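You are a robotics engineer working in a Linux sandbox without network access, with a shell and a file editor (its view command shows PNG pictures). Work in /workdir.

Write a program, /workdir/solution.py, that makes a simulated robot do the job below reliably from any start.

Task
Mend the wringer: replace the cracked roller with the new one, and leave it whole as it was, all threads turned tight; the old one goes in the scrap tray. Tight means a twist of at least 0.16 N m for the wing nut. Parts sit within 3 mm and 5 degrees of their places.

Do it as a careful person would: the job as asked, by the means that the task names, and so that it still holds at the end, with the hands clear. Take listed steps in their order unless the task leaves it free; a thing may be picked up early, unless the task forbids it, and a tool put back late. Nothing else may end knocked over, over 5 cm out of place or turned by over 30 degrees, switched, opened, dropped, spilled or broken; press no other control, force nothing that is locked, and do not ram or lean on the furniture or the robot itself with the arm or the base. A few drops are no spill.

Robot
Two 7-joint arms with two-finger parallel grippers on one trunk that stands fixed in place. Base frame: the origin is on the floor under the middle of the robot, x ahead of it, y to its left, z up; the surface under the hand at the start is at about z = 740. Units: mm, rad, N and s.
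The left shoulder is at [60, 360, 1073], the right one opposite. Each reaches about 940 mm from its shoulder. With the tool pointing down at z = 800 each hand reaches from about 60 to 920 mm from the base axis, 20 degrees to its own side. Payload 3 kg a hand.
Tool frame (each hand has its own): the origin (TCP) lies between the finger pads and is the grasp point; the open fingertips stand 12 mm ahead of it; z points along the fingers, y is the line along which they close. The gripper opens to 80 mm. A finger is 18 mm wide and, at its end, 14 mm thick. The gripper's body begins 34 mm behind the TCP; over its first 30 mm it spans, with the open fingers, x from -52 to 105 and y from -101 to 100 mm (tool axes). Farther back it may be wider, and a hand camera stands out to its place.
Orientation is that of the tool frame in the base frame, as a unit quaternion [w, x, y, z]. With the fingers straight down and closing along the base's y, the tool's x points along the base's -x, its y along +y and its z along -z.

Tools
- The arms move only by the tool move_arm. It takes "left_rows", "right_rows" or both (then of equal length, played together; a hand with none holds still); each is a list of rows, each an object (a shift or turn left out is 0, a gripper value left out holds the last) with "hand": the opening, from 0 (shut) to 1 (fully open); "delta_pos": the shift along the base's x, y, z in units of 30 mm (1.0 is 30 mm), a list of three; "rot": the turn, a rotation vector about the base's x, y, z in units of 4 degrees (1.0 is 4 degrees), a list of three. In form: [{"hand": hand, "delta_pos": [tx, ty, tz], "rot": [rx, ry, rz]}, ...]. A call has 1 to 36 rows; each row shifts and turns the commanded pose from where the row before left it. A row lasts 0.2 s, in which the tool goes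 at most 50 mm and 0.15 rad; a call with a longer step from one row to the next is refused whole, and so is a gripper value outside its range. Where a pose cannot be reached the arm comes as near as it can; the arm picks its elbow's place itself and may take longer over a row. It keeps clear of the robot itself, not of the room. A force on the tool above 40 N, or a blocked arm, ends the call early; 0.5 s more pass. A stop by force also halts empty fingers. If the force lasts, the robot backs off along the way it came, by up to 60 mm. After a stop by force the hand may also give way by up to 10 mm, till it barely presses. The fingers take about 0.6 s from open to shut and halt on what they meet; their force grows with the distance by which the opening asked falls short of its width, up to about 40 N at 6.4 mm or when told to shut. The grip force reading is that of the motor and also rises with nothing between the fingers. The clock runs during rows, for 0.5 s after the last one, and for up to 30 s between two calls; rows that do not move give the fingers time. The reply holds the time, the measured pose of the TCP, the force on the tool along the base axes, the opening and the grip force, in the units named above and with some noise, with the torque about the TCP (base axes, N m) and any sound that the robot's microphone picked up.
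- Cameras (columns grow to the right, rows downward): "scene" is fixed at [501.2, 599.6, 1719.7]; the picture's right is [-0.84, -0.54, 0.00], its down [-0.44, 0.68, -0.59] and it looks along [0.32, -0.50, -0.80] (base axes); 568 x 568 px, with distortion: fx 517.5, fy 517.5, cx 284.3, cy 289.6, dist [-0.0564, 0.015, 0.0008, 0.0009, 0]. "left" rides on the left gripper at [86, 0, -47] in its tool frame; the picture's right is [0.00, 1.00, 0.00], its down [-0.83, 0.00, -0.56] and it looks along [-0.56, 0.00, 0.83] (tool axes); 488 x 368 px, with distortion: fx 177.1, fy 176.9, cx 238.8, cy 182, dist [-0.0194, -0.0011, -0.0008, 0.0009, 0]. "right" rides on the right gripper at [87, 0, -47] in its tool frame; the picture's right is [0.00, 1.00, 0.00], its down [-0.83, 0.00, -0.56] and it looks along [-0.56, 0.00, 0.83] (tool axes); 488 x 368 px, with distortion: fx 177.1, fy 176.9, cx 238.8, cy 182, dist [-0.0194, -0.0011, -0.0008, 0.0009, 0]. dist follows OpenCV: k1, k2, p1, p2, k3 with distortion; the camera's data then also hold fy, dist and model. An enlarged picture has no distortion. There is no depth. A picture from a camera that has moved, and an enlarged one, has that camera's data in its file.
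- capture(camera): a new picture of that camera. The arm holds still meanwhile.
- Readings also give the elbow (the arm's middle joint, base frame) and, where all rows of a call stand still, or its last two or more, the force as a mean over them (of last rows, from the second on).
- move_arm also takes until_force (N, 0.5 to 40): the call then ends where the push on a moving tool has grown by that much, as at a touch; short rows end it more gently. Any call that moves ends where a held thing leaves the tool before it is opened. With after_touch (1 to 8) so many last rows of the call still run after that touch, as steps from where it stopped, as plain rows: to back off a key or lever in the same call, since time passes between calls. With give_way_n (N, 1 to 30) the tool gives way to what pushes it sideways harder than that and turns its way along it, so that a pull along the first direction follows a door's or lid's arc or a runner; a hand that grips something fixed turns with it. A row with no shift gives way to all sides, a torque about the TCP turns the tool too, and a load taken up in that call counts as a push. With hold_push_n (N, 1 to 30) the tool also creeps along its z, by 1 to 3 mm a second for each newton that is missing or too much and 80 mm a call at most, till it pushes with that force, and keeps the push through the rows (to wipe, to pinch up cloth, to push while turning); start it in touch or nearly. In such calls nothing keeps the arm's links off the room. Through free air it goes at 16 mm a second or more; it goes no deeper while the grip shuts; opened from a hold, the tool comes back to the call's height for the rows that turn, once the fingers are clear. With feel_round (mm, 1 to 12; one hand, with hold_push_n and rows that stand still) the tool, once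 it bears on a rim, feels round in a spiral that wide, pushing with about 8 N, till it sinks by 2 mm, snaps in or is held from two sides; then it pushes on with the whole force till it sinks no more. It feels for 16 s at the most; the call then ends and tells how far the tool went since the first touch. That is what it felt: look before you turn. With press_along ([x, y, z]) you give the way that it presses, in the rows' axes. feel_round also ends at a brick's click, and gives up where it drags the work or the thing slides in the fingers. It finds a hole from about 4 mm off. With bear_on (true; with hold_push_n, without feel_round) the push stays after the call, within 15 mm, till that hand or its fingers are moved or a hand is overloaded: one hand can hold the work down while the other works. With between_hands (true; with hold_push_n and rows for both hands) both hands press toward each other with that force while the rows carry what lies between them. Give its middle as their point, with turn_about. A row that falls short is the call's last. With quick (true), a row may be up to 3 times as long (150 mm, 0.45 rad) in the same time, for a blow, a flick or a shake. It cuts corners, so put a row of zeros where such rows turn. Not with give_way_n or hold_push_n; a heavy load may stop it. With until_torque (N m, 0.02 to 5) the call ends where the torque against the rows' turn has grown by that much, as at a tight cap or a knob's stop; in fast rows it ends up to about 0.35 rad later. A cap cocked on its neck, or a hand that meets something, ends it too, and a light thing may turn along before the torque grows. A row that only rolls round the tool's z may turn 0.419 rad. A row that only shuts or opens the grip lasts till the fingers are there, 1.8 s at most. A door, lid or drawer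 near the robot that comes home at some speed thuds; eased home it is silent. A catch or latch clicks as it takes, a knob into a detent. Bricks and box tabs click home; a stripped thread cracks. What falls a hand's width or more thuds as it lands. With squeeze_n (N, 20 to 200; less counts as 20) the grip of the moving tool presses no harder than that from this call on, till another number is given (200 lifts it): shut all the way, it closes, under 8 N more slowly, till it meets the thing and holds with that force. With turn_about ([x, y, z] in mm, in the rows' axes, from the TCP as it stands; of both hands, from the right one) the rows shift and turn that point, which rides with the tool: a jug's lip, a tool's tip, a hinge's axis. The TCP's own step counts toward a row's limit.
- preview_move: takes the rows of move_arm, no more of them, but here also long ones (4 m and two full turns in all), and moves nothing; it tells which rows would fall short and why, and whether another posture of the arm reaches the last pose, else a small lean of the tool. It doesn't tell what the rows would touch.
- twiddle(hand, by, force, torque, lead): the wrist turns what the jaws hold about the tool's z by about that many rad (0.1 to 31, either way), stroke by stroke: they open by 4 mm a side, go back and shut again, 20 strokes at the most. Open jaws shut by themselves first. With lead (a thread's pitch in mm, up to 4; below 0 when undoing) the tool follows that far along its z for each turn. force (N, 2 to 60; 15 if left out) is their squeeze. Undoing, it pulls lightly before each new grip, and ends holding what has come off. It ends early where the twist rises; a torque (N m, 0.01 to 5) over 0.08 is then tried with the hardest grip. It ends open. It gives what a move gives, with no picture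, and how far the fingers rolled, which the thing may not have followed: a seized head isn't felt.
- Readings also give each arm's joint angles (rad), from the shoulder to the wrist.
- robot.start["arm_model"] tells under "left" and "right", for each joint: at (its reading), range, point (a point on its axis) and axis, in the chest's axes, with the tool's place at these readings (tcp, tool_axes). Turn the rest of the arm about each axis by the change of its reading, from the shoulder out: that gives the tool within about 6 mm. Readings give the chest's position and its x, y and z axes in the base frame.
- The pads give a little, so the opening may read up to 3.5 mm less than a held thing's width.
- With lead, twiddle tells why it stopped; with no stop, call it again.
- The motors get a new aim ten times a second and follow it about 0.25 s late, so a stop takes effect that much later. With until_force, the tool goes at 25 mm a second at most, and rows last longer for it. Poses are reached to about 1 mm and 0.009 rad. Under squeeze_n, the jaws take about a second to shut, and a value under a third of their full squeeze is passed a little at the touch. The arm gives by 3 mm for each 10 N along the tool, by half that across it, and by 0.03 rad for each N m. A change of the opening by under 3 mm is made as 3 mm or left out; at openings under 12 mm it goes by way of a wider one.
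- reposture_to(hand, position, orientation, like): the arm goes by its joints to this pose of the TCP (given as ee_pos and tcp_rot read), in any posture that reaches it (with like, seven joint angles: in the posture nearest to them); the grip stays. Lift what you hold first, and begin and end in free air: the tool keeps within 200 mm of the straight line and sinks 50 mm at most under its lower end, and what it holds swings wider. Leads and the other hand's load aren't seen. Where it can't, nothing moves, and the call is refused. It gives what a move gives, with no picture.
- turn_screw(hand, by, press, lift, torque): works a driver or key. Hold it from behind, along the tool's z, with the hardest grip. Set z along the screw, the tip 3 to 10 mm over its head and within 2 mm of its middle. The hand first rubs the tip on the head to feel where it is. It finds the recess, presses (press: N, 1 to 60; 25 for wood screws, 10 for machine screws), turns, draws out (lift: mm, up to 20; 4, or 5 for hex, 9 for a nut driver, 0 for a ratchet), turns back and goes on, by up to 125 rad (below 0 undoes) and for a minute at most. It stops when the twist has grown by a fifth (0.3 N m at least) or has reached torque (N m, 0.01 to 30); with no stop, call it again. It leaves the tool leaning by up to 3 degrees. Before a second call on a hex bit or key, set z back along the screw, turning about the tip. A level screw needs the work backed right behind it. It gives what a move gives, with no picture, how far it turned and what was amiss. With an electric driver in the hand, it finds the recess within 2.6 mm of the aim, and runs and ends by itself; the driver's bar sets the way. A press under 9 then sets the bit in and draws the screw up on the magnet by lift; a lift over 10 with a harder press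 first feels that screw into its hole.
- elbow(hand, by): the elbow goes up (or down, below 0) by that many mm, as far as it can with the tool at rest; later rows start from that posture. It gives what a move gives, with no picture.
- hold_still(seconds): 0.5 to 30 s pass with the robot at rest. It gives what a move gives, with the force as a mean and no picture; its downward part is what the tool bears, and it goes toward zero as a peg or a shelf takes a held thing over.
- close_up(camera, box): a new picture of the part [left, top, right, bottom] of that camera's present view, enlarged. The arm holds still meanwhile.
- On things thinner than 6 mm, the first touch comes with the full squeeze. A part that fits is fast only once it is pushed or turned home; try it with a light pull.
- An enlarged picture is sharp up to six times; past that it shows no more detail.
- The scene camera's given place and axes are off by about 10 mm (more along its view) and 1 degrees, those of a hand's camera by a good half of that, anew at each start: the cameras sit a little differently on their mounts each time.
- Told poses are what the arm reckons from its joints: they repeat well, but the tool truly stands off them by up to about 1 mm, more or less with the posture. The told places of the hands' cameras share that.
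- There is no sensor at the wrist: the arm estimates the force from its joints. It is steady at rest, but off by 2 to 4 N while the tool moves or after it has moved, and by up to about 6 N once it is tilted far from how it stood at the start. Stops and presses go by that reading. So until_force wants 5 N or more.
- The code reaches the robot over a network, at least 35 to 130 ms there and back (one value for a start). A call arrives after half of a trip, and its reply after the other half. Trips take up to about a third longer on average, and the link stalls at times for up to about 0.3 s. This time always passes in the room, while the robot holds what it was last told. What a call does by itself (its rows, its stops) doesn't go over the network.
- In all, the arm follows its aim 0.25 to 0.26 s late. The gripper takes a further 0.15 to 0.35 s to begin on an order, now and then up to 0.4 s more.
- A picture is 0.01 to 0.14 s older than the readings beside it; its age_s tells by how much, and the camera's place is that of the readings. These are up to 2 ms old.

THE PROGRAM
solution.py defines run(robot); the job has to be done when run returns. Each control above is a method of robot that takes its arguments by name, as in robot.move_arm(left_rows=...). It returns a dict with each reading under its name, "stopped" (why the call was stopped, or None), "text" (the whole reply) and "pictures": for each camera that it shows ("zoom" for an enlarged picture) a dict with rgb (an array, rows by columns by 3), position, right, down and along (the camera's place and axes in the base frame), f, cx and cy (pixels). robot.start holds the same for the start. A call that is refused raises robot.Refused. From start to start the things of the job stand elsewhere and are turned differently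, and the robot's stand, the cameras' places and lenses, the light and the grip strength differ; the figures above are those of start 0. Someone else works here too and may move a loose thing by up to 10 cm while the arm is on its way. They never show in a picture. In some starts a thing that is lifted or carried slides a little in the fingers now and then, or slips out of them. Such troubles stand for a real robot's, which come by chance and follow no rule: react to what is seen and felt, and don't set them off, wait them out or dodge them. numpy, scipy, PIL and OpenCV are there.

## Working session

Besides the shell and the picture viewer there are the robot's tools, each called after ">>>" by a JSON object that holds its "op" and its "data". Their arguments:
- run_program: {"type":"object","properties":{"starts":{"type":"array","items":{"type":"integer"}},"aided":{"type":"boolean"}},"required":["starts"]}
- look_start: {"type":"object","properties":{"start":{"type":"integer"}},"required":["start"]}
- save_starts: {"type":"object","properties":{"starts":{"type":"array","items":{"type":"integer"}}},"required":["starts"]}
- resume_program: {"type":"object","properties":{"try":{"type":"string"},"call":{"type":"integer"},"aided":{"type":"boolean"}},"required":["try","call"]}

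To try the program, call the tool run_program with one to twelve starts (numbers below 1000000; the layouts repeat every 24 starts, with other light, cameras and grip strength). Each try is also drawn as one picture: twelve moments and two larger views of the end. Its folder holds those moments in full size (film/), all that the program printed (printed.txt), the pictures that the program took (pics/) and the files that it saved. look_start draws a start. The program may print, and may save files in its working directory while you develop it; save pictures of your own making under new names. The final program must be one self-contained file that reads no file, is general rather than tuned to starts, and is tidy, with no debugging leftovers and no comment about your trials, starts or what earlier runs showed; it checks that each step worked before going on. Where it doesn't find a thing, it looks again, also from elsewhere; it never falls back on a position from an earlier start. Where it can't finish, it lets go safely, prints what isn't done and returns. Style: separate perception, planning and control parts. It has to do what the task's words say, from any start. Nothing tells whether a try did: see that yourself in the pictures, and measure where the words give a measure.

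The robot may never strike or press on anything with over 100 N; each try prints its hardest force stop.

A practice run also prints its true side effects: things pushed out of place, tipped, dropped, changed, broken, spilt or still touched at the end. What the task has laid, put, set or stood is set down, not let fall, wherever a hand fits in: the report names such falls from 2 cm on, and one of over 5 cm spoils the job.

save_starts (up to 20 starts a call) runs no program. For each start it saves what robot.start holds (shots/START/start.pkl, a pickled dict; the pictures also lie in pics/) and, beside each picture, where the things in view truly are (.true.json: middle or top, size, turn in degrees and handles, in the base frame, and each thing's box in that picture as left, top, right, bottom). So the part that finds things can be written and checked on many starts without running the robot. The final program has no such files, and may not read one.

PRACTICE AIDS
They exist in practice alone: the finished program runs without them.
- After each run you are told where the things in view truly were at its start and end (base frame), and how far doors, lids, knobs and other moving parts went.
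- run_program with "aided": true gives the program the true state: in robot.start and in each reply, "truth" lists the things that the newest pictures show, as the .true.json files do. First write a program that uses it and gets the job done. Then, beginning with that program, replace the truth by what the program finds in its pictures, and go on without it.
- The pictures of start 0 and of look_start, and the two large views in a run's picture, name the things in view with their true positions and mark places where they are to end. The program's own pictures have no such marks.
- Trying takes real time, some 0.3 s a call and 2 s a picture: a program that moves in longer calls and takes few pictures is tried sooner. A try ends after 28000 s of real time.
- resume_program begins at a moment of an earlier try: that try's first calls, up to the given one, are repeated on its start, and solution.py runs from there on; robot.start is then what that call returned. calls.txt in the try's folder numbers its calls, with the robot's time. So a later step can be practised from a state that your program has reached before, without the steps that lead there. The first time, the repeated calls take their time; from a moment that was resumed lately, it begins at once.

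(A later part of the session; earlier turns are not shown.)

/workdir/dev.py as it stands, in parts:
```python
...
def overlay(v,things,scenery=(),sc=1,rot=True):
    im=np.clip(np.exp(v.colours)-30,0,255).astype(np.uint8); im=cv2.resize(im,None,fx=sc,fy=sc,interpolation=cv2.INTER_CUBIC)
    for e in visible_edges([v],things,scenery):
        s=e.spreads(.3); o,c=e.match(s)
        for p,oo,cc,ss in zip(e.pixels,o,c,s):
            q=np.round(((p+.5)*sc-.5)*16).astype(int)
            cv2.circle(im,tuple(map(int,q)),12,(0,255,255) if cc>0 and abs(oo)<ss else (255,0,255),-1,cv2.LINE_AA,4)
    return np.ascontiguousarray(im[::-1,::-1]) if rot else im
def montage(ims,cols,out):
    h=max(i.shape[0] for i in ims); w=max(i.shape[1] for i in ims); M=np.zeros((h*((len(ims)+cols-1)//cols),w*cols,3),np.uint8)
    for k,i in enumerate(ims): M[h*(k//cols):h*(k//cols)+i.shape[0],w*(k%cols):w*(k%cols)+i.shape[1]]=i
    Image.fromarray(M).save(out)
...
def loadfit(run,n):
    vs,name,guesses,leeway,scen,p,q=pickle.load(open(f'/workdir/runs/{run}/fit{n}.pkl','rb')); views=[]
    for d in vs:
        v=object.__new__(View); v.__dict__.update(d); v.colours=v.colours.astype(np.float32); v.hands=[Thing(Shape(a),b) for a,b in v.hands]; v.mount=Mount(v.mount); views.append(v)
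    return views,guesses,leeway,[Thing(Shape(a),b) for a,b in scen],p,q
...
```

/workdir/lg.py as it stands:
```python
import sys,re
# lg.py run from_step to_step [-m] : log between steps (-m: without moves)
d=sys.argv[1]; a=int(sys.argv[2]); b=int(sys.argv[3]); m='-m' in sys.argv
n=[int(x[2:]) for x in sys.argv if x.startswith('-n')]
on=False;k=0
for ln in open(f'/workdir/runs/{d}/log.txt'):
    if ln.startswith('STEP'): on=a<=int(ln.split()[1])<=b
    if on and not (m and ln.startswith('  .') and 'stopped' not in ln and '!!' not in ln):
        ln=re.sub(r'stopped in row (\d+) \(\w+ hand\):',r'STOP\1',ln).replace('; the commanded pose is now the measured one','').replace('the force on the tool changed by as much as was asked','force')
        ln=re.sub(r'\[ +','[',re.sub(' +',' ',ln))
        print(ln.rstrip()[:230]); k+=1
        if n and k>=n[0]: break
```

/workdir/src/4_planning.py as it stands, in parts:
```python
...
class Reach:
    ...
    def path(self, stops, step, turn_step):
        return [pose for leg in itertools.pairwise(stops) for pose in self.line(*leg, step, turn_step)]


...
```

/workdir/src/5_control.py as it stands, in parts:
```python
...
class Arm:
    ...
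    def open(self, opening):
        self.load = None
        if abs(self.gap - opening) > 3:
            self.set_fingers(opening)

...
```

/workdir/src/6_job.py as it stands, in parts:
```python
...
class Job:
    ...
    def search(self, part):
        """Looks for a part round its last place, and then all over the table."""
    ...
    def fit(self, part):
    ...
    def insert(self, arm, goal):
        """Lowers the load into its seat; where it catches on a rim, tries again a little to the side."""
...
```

```bash
cd /workdir && python3 lg.py 060_start180 8 8 | grep -v "sightings.*q=0.[0-5]" | cut -c1-160 | head -90
```

```text
STEP 8 fit the pressure bar call 329 t=591.2
 .330 t598 r n17 [559.8 -399.8 1090.2] y-0.2 F[2. -0.5 2.5] Tz0.01 g56.3 j7=-0.08
 .331 t599 l n1 [770.6 50.6 959.3] y-90.3 F[0.5 -1.7 0.6] Tz-0.13 g0.0 j7=-1.01
 .332 t603 l n19 [664.7 49.4 848.2] y-0.9 F[0.4 0.1 -1.8] Tz0.02 g0.0 j7=1.01
 fit69 confirm bar q=0.85 [705.5 49.8 756.9|89.4 p0.2 r89.6] from [706.1 49.0 757.1|89.2 p0.0 r90.0] n1 0.1s
TRACE slide_clear ['left', 'pressure bar', 0]
 .334 t605 l n5 [693.9 50.1 807.2] y-0.8 F[-1.9 -2.5 -0.7] Tz0.12 g0.0 j7=0.99
 .335 t608 l n14 [702.1 49.5 789.4] y-0.9 F[0. 0.6 -0.5] Tz-0.08 g0.0 j7=0.99 STOP10 force; the commanded pose now lies on the row's line, as far along as t
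 .336 t609 l n1 [702.2 49.4 789.3] y-0.8 F[0.4 0.8 4.7] Tz-0.07 g0.0 j7=0.99
 .337 t614 l n25 [621.3 50.1 786.5] y-0.4 F[0.6 -0.2 0.3] Tz0.04 g0.0 j7=1.06
 .338 t615 l n1 [621.3 50.1 786.5] y-0.4 F[0.6 -0.1 0.3] Tz0.03 g11.9 j7=1.06
 .339 t617 l n6 [579.4 50.3 842.4] y-0.4 F[-0.4 1.8 -1.6] Tz-0.03 g11.9 j7=1.04
 fit70 confirm bar q=0.51 [620.3 53.1 756.3|89.7 p0.3 r89.3] from [624.6 50.5 756.9|89.4 p0.2 r89.6] n1 0.1s
 .342 t620 l n9 [549.6 43.8 978.6] y-0.0 F[-2.6 -0.9 0.9] Tz-0.22 g11.9 j7=0.46
 fit71 sightings bar q=0.99 [687.1 50.3 748.0|89.1 p-0.1 r-0.4] from [684.6 50.5 748.1|88.0 p0.0 r0.0] n1 0.1s
 fit72 sightings bar q=0.61 [675.1 52.3 763.7|89.2 p-0.1 r85.5] from [684.6 50.5 757.1|88.0 p0.0 r90.0] n2 0.2s
 .349 t625 l n13 [650.5 131.6 963.6] y-69.9 F[-0.5 -3.2 -1. ] Tz-0.06 g11.9 j7=-0.87
 fit79 <genexpr> bar q=0.94 [686.9 51.1 748.2|89.0 p-0.3 r-0.4] from [687.1 50.3 748.0|89.1 p-0.1 r-0.4] n1 0.1s
 .351 t630 l n1 [650.5 131.6 963.4] y-69.9 F[-0.5 -3.3 -1. ] Tz-0.06 g0.0 j7=-0.87
 .352 t633 l n14 [679.1 51.6 843.2] y-1.0 F[0.9 -1.3 0.2] Tz-0.03 g0.0 j7=0.36
 fit80 confirm bar q=0.98 [686.6 51.2 748.3|89.1 p-0.1 r-0.4] from [686.9 51.1 748.9|89.0 p-0.3 r0.0] n1 0.1s
TRACE slide_clear ['left', 'pressure bar', 0]
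 .354 t635 l n5 [689.3 51.2 793.8] y-1.1 F[-1.8 -0.6 0.3] Tz-0.13 g0.0 j7=0.33
 .355 t639 l n14 [692.2 51.3 769.9] y-1.1 F[0.2 0.4 -2. ] Tz-0.02 g0.0 j7=0.33 STOP13 force; the commanded pose now lies on the row's line, as far along as t
 .356 t639 l n1 [691.9 51.2 769.7] y-1.1 F[0. 1.8 2.8] Tz-0.01 g0.0 j7=0.33
 .357 t644 l n21 [631.4 51.9 767. ] y-1.1 F[1. -1.1 -0.8] Tz-0.05 g0.0 j7=0.36
 .358 t645 l n1 [631.4 52. 767.2] y-1.1 F[0.8 -1. -0.7] Tz-0.06 g11.9 j7=0.36
 .359 t647 l n6 [616.2 52.1 835.6] y-1.1 F[1.3 -0.5 -0.8] Tz0.03 g11.9 j7=0.40
 fit81 confirm bar q=0.33 [628.6 52.8 748.4|89.6 p-0.1 r-0.4] from [626.1 51.9 748.3|89.1 p-0.1 r-0.4] n1 0.1s
 .362 t650 l n7 [551.5 45.7 978.5] y0.2 F[-0.8 -2.1 -2.1] Tz-0.11 g11.9 j7=0.43
 fit82 sightings bar q=0.96 [664.1 49.3 748.2|89.8 p-0.0 r-0.7] from [662.1 51.9 748.1|88.0 p0.0 r0.0] n1 0.1s
 fit83 sightings bar q=0.63 [666.8 55.0 750.1|89.9 p0.2 r83.3] from [662.1 51.9 757.1|88.0 p0.0 r90.0] n2 0.2s
 .369 t655 l n13 [626.9 132. 963.1] y-69.6 F[1. -0.2 0. ] Tz0.09 g11.9 j7=-0.89
 fit90 <genexpr> bar q=0.91 [663.6 49.9 748.9|89.6 p-0.2 r-0.8] from [664.1 49.3 748.2|89.8 p-0.0 r-0.7] n1 0.1s
 .371 t660 l n1 [626.9 132. 963.1] y-69.6 F[1. -0.2 0. ] Tz0.10 g0.0 j7=-0.89
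 .372 t663 l n12 [663.7 49.9 842.3] y-0.2 F[1. 0.1 1.4] Tz-0.11 g0.0 j7=0.26
 fit91 confirm bar q=0.95 [663.7 50.3 748.1|89.6 p-0.3 r-0.2] from [663.6 49.9 748.7|89.6 p-0.2 r0.0] n1 0.1s
TRACE slide_clear ['left', 'pressure bar', 0]
 .374 t665 l n5 [664.1 50.2 792.6] y-0.2 F[-1. -1.7 -0.2] Tz0.31 g0.0 j7=0.24
 .375 t668 l n14 [664.1 50.4 768.3] y-0.2 F[1. -1.4 0.1] Tz0.11 g0.0 j7=0.24 STOP12 the force on the tool passed its limit at 40 N (the readings are from after 
Setback (fit the pressure bar): STOP12 the force on the tool passed its limit at 40 N (the readings are from after the stop).
 .376 t668 l n1 [664.7 49.7 768.3] y-0.2 F[1.2 -1.6 -0.2] Tz0.07 g34.2 j7=0.24 STOP1 the force on the tool passed its limit at 40 N (the readings are from after
 .377 t670 l n5 [663.6 50. 813.1] y-0.2 F[0.1 -1.7 -0.9] Tz0.22 g0.0 j7=0.25
 .378 t674 l n4 [663.4 50.4 842.2] y-0.3 F[0.4 -1.6 -0.4] Tz0.01 g0.0 j7=0.27
 fit92 confirm bar q=0.96 [664.1 55.0 748.2|89.6 p-0.0 r-0.6] from [663.7 50.3 748.1|89.6 p-0.3 r-0.2] n1 0.1s
TRACE slide_clear ['left', 'pressure bar', 0]
 .380 t677 l n5 [663.9 54.9 791.9] y-0.3 F[2.7 -2.6 -1.7] Tz0.06 g0.0 j7=0.24
 .381 t680 l n14 [663.9 54.3 768.2] y-0.3 F[1.3 -1. 0. ] Tz0.02 g0.0 j7=0.24 STOP12 force; the commanded pose now lies on the row's line, as far along as t
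 .382 t680 l n1 [664. 54.4 768.2] y-0.2 F[-0.7 0.6 5.5] Tz0.06 g0.0 j7=0.24
 .383 t684 l n16 [625.2 54.7 768.2] y-0.2 F[2.3 0.8 6.3] Tz0.01 g0.0 j7=0.25
 .384 t686 l n1 [624.6 54.9 768.3] y-0.2 F[1.7 0.9 -0.5] Tz0.01 g11.9 j7=0.25
 .385 t688 l n6 [623.4 54.8 835.3] y-0.2 F[0.1 -1.1 -0.4] Tz0.15 g11.9 j7=0.29
 fit93 confirm bar q=0.48 [642.0 54.0 748.7|87.8 p0.4 r-0.6] from [625.3 55.3 748.2|89.6 p-0.0 r-0.6] n1 0.1s
 .388 t690 l n7 [551.8 49. 978.6] y-0.2 F[0.8 -1.8 -1.7] Tz0.00 g11.9 j7=0.42
 fit94 sightings bar q=0.94 [647.5 53.8 748.2|85.4 p0.1 r-0.9] from [645.3 55.3 748.1|84.0 p0.0 r0.0] n1 0.1s
 fit95 sightings bar q=0.64 [648.6 60.7 753.1|85.3 p-0.1 r86.5] from [645.3 55.3 757.1|84.0 p0.0 r90.0] n2 0.2s
 fit97 sightings bar q=0.60 [911.9 -329.8 754.2|174.3 p0.2 r89.5] from [925.3 -348.7 757.1|160.0 p0.0 r90.0] n2 0.1s
 .395 t696 l n13 [611.3 136.3 963.4] y-70.1 F[1.7 -0.7 -1.4] Tz0.03 g11.9 j7=-0.89
 fit102 <genexpr> bar q=0.93 [647.1 54.9 748.9|85.0 p-0.6 r-0.8] from [647.5 53.8 748.2|85.4 p0.1 r-0.9] n1 0.1s
 .397 t703 l n13 [560.1 400.2 1090.6] y-0.2 F[-0.3 -3.1 -0.6] Tz-0.03 g11.9 j7=-0.05
 .398 t704 r n1 [560.2 -399.3 1090.1] y-0.2 F[3.9 0. -0.5] Tz0.04 g0.0 j7=-0.08
 .399 t708 r n16 [646.7 55.7 844.2] y-5.2 F[-0.8 -0.1 0.3] Tz-0.18 g0.0 j7=0.92
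 fit103 confirm bar q=0.88 [647.1 55.7 748.3|84.8 p-0.5 r-0.4] from [647.1 54.9 749.5|85.0 p-0.6 r-0.0] n1 0.1s
TRACE slide_clear ['right', 'pressure bar', 0]
 .401 t710 r n5 [647.2 55.7 792.8] y-5.2 F[1. 0.5 -0.9] Tz0.07 g0.0 j7=0.93
 .402 t713 r n14 [647.9 56.4 768.4] y-5.2 F[1.9 -0.6 -0.7] Tz-0.10 g0.0 j7=0.95 STOP13 force; the commanded pose now lies on the row's line, as far along as
 .403 t714 r n1 [647.7 56.3 768.3] y-5.2 F[2.1 0.1 2.2] Tz-0.09 g0.0 j7=0.95
 .404 t717 r n11 [629. 58.2 768.6] y-5.2 F[3.6 -0.3 2.3] Tz0.01 g0.0 j7=0.99
 .405 t718 r n1 [628.7 58.2 768.7] y-5.0 F[1.4 0.7 -2.8] Tz0.05 g11.9 j7=0.98
 .406 t720 r n6 [627. 58. 835.9] y-5.0 F[0.8 0.7 -0.3] Tz0.01 g11.9 j7=0.96
 fit104 confirm bar q=0.89 [630.8 55.7 748.3|83.7 p-0.6 r-0.6] from [628.4 57.6 748.3|84.8 p-0.5 r-0.4] n1 0.1s
 .408 t725 r n16 [558.3 -399.5 1089.6] y-0.0 F[0.7 -0.3 -1.1] Tz0.05 g11.9 j7=-0.09
 .409 t727 l n1 [560.3 400.1 1090.4] y-0.2 F[-0.9 -1.2 -1. ] Tz0.08 g56.3 j7=-0.05
 .410 t731 l n17 [630.4 57.3 822.8] y-96.5 F[-0.6 0.9 -2.1] Tz-0.03 g56.3 j7=-1.27
 fit105 confirm bar q=1.00 [631.1 55.9 748.8|84.1 p0.0 r-0.6] from [630.8 55.7 748.3|83.7 p-0.6 r-0.6] n1 0.1s
 .412 t732 l n4 [630.9 56.5 785.9] y-96.0 F[-0.4 -1.3 0.5] Tz-0.05 g56.3 j7=-1.26
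 .413 t736 l n15 [631.3 56.1 752.3] y-96.0 F[-1.3 -0.8 5.7] Tz0.04 g56.3 j7=-1.26
 .414 t737 l n2 [631. 55.8 753.1] y-96.0 F[0.9 -1.7 -1.2] Tz0.08 g56.3 j7=-1.26
 .415 t738 l n1 [630.9 55.7 753.3] y-96.0 F[0.6 -1.6 -1.3] Tz0.02 g33.6 j7=-1.26
 .416 t741 l n12 [630.6 55.9 778.2] y-96.0 F[-0.6 0.8 -4.2] Tz0.03 g33.6 j7=-1.25
 fit106 inspect_grip bar q=0.98 [630.1 56.1 773.3|84.1 p0.1 r-0.6] from [629.3 56.2 773.7|84.1 p0.1 r-0.6] n5 0.4s
 .418 t748 l n23 [769.1 50.5 952.3] y-90.2 F[-1. -0.9 -0.6] Tz-0.05 g33.6 j7=-1.21
 fit107 inspect_grip bar q=1.00 [768.7 51.2 947.4|89.9 p0.1 r-0.2] from [767.9 50.6 947.8|89.9 p0.1 r-0.2] n5 0.4s
 .420 t749 l n2 [769. 50.5 952.4] y-90.2 F[-1.1 -0.8 -0.6] Tz-0.05 g33.6 j7=-1.21
 .422 t753 r n17 [763.5 -120.9 1008.2] y84.6 F[-0.1 0.5 -1.1] Tz0.06 g11.9 j7=-1.09
 .425 t756 r n11 [642.8 -120.6 1057.2] y24.7 F[0.3 1. -0.2] Tz-0.03 g11.9 j7=0.01
 fit108 sight bar q=0.88 [769.6 48.7 947.6|89.8 p-0.1 r0.0] from [769.6 50.6 947.9|89.9 p0.1 r-0.1] n1 0.1s
 fit109 sight bar q=0.88 [769.6 48.7 947.6|89.8 p-0.1 r-0.0] from [769.6 53.6 947.9|89.9 p0.1 r-0.1] n1 0.1s
 fit110 sight bar q=0.87 [769.6 48.7 947.6|89.8 p-0.1 r-0.0] from [769.6 47.6 947.9|89.9 p0.1 r-0.1] n1 0.1s
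 .427 t758 l n2 [770.3 52.3 939. ] y-90.2 F[0. -0.7 -0.7] Tz-0.07 g33.6 j7=-1.21
```

```bash
cd /workdir && python3 - <<'EOF'
import sys; sys.path.insert(0,'/workdir')
exec(open('/workdir/dev.py').read())
ims=[]
for run,n in (('060_start180',108),('060_start180',111),('060_start180',82),('060_start180',69),('059_start187',None)):
    if n is None:
        import re
        n=[int(re.search(r'fit(\d+)',l)[1]) for l in open(f'runs/{run}/log.txt') if 'sight bar' in l][0]
    views=loadfit(run,n)[0]
    ims+=[overlay(v,[],sc=1) for v in views]
montage(ims,3,'/tmp/m.png')
EOF
```

```text
(no output)
```

View /tmp/m.png

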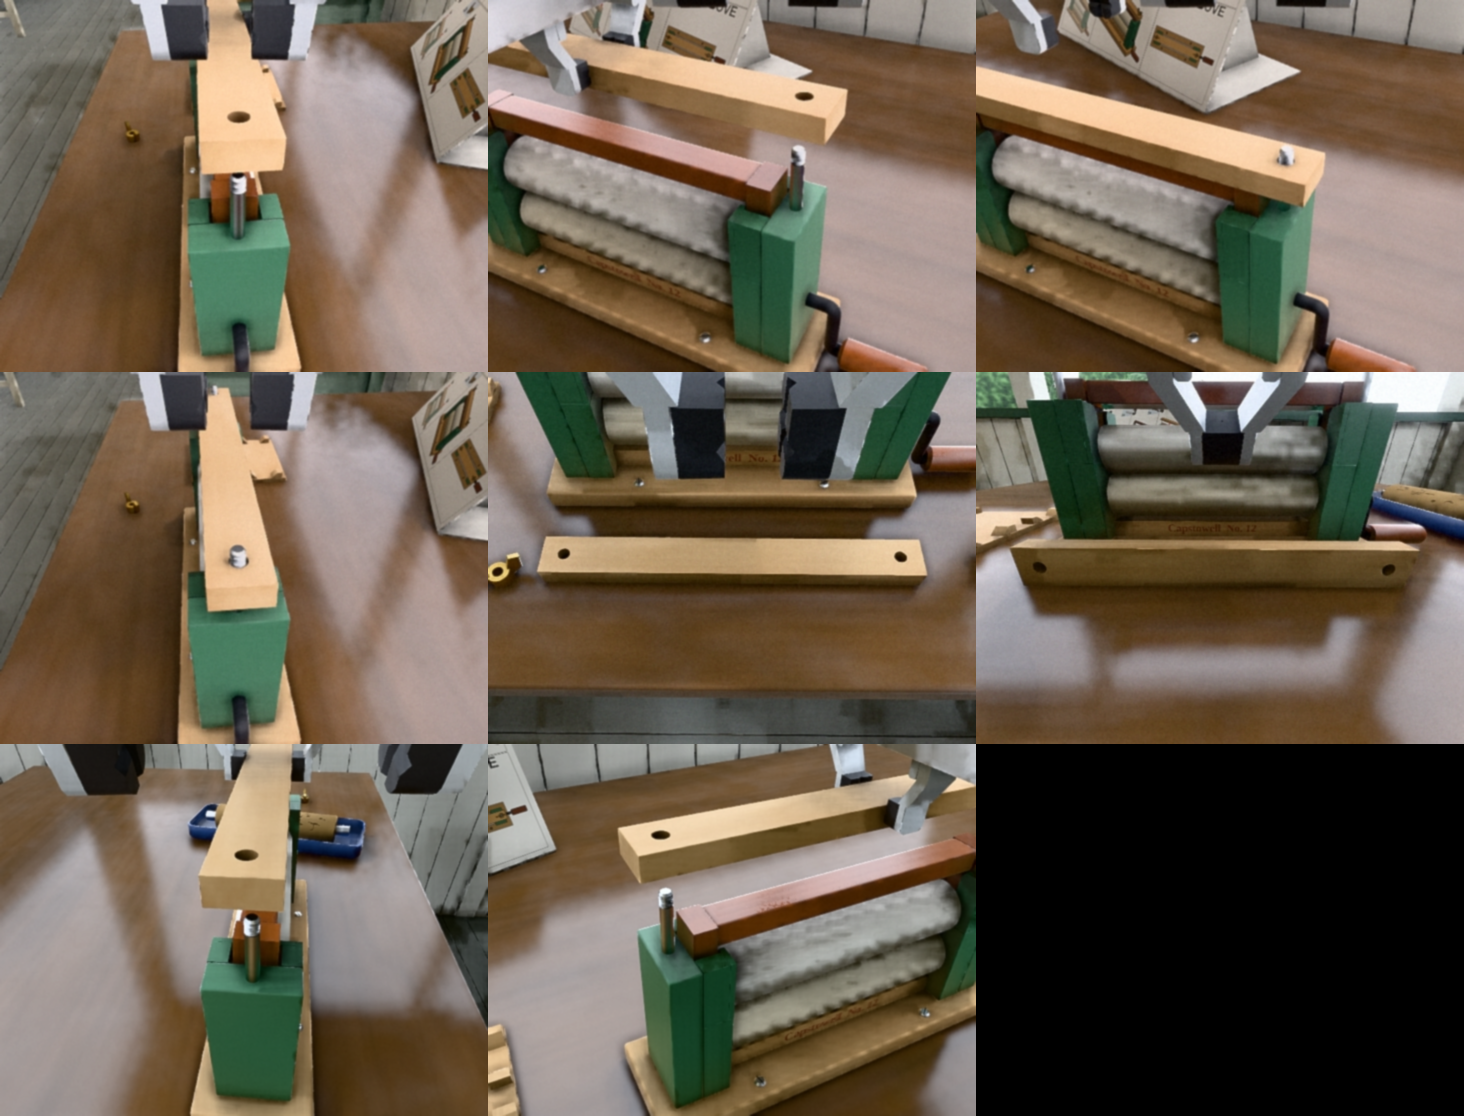

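```bash
cd /workdir && ls && wc -l src/* && cat build.py
```

```text
build.py
cal1.pkl
dev.py
drops.py
e_a.py
e_b.py
e_c.py
e_d.py
e_e.py
ed.py
exp1.py
harness.py
lg.py
lg2.py
lib0.py
mont.py
old
pics
runs
shots
solution.py
src
start0
t1.py
t10.py
t2.py
t3.py
t4.py
t5.py
t6.py
t7.py
t7a.py
t8.py
t9.py
tab.py
ut.py
v
   219 src/1_geometry.py
   188 src/2_parts.py
   340 src/3_perception.py
   564 src/4_planning.py
   177 src/5_control.py
   729 src/6_job.py
  2217 total
import sys,glob
s=''.join(open(f).read() for f in sorted(glob.glob('/workdir/src/[0-9]*.py')))
a=sys.argv[1:]
if a[:1]!=['final']:
    h=open('/workdir/harness.py').read()
    for x in a:
        k,v=x.split('=')
        if k=='resume':
            d,n=v.split(':'); h=h.replace('RESUME=None',f'RESUME=({d!r},{n})')
            import pickle; print('resume at call',pickle.load(open(f'/workdir/runs/{d}/state{n}.pkl','rb'))['calls'])
        if k in('seq','drill'): h=h.replace(k.upper()+'=None',f'{k.upper()}=[{v}]')
        if k=='lost': h=h.replace('LOST=[]',f'LOST=[{v}]')
        if k=='stop': h=h.replace('STOP=None',f'STOP={v}')
    s+=h
open('/workdir/solution.py','w').write(s); compile(s,'solution.py','exec'); print(len(s.split('\n')),'lines')
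```

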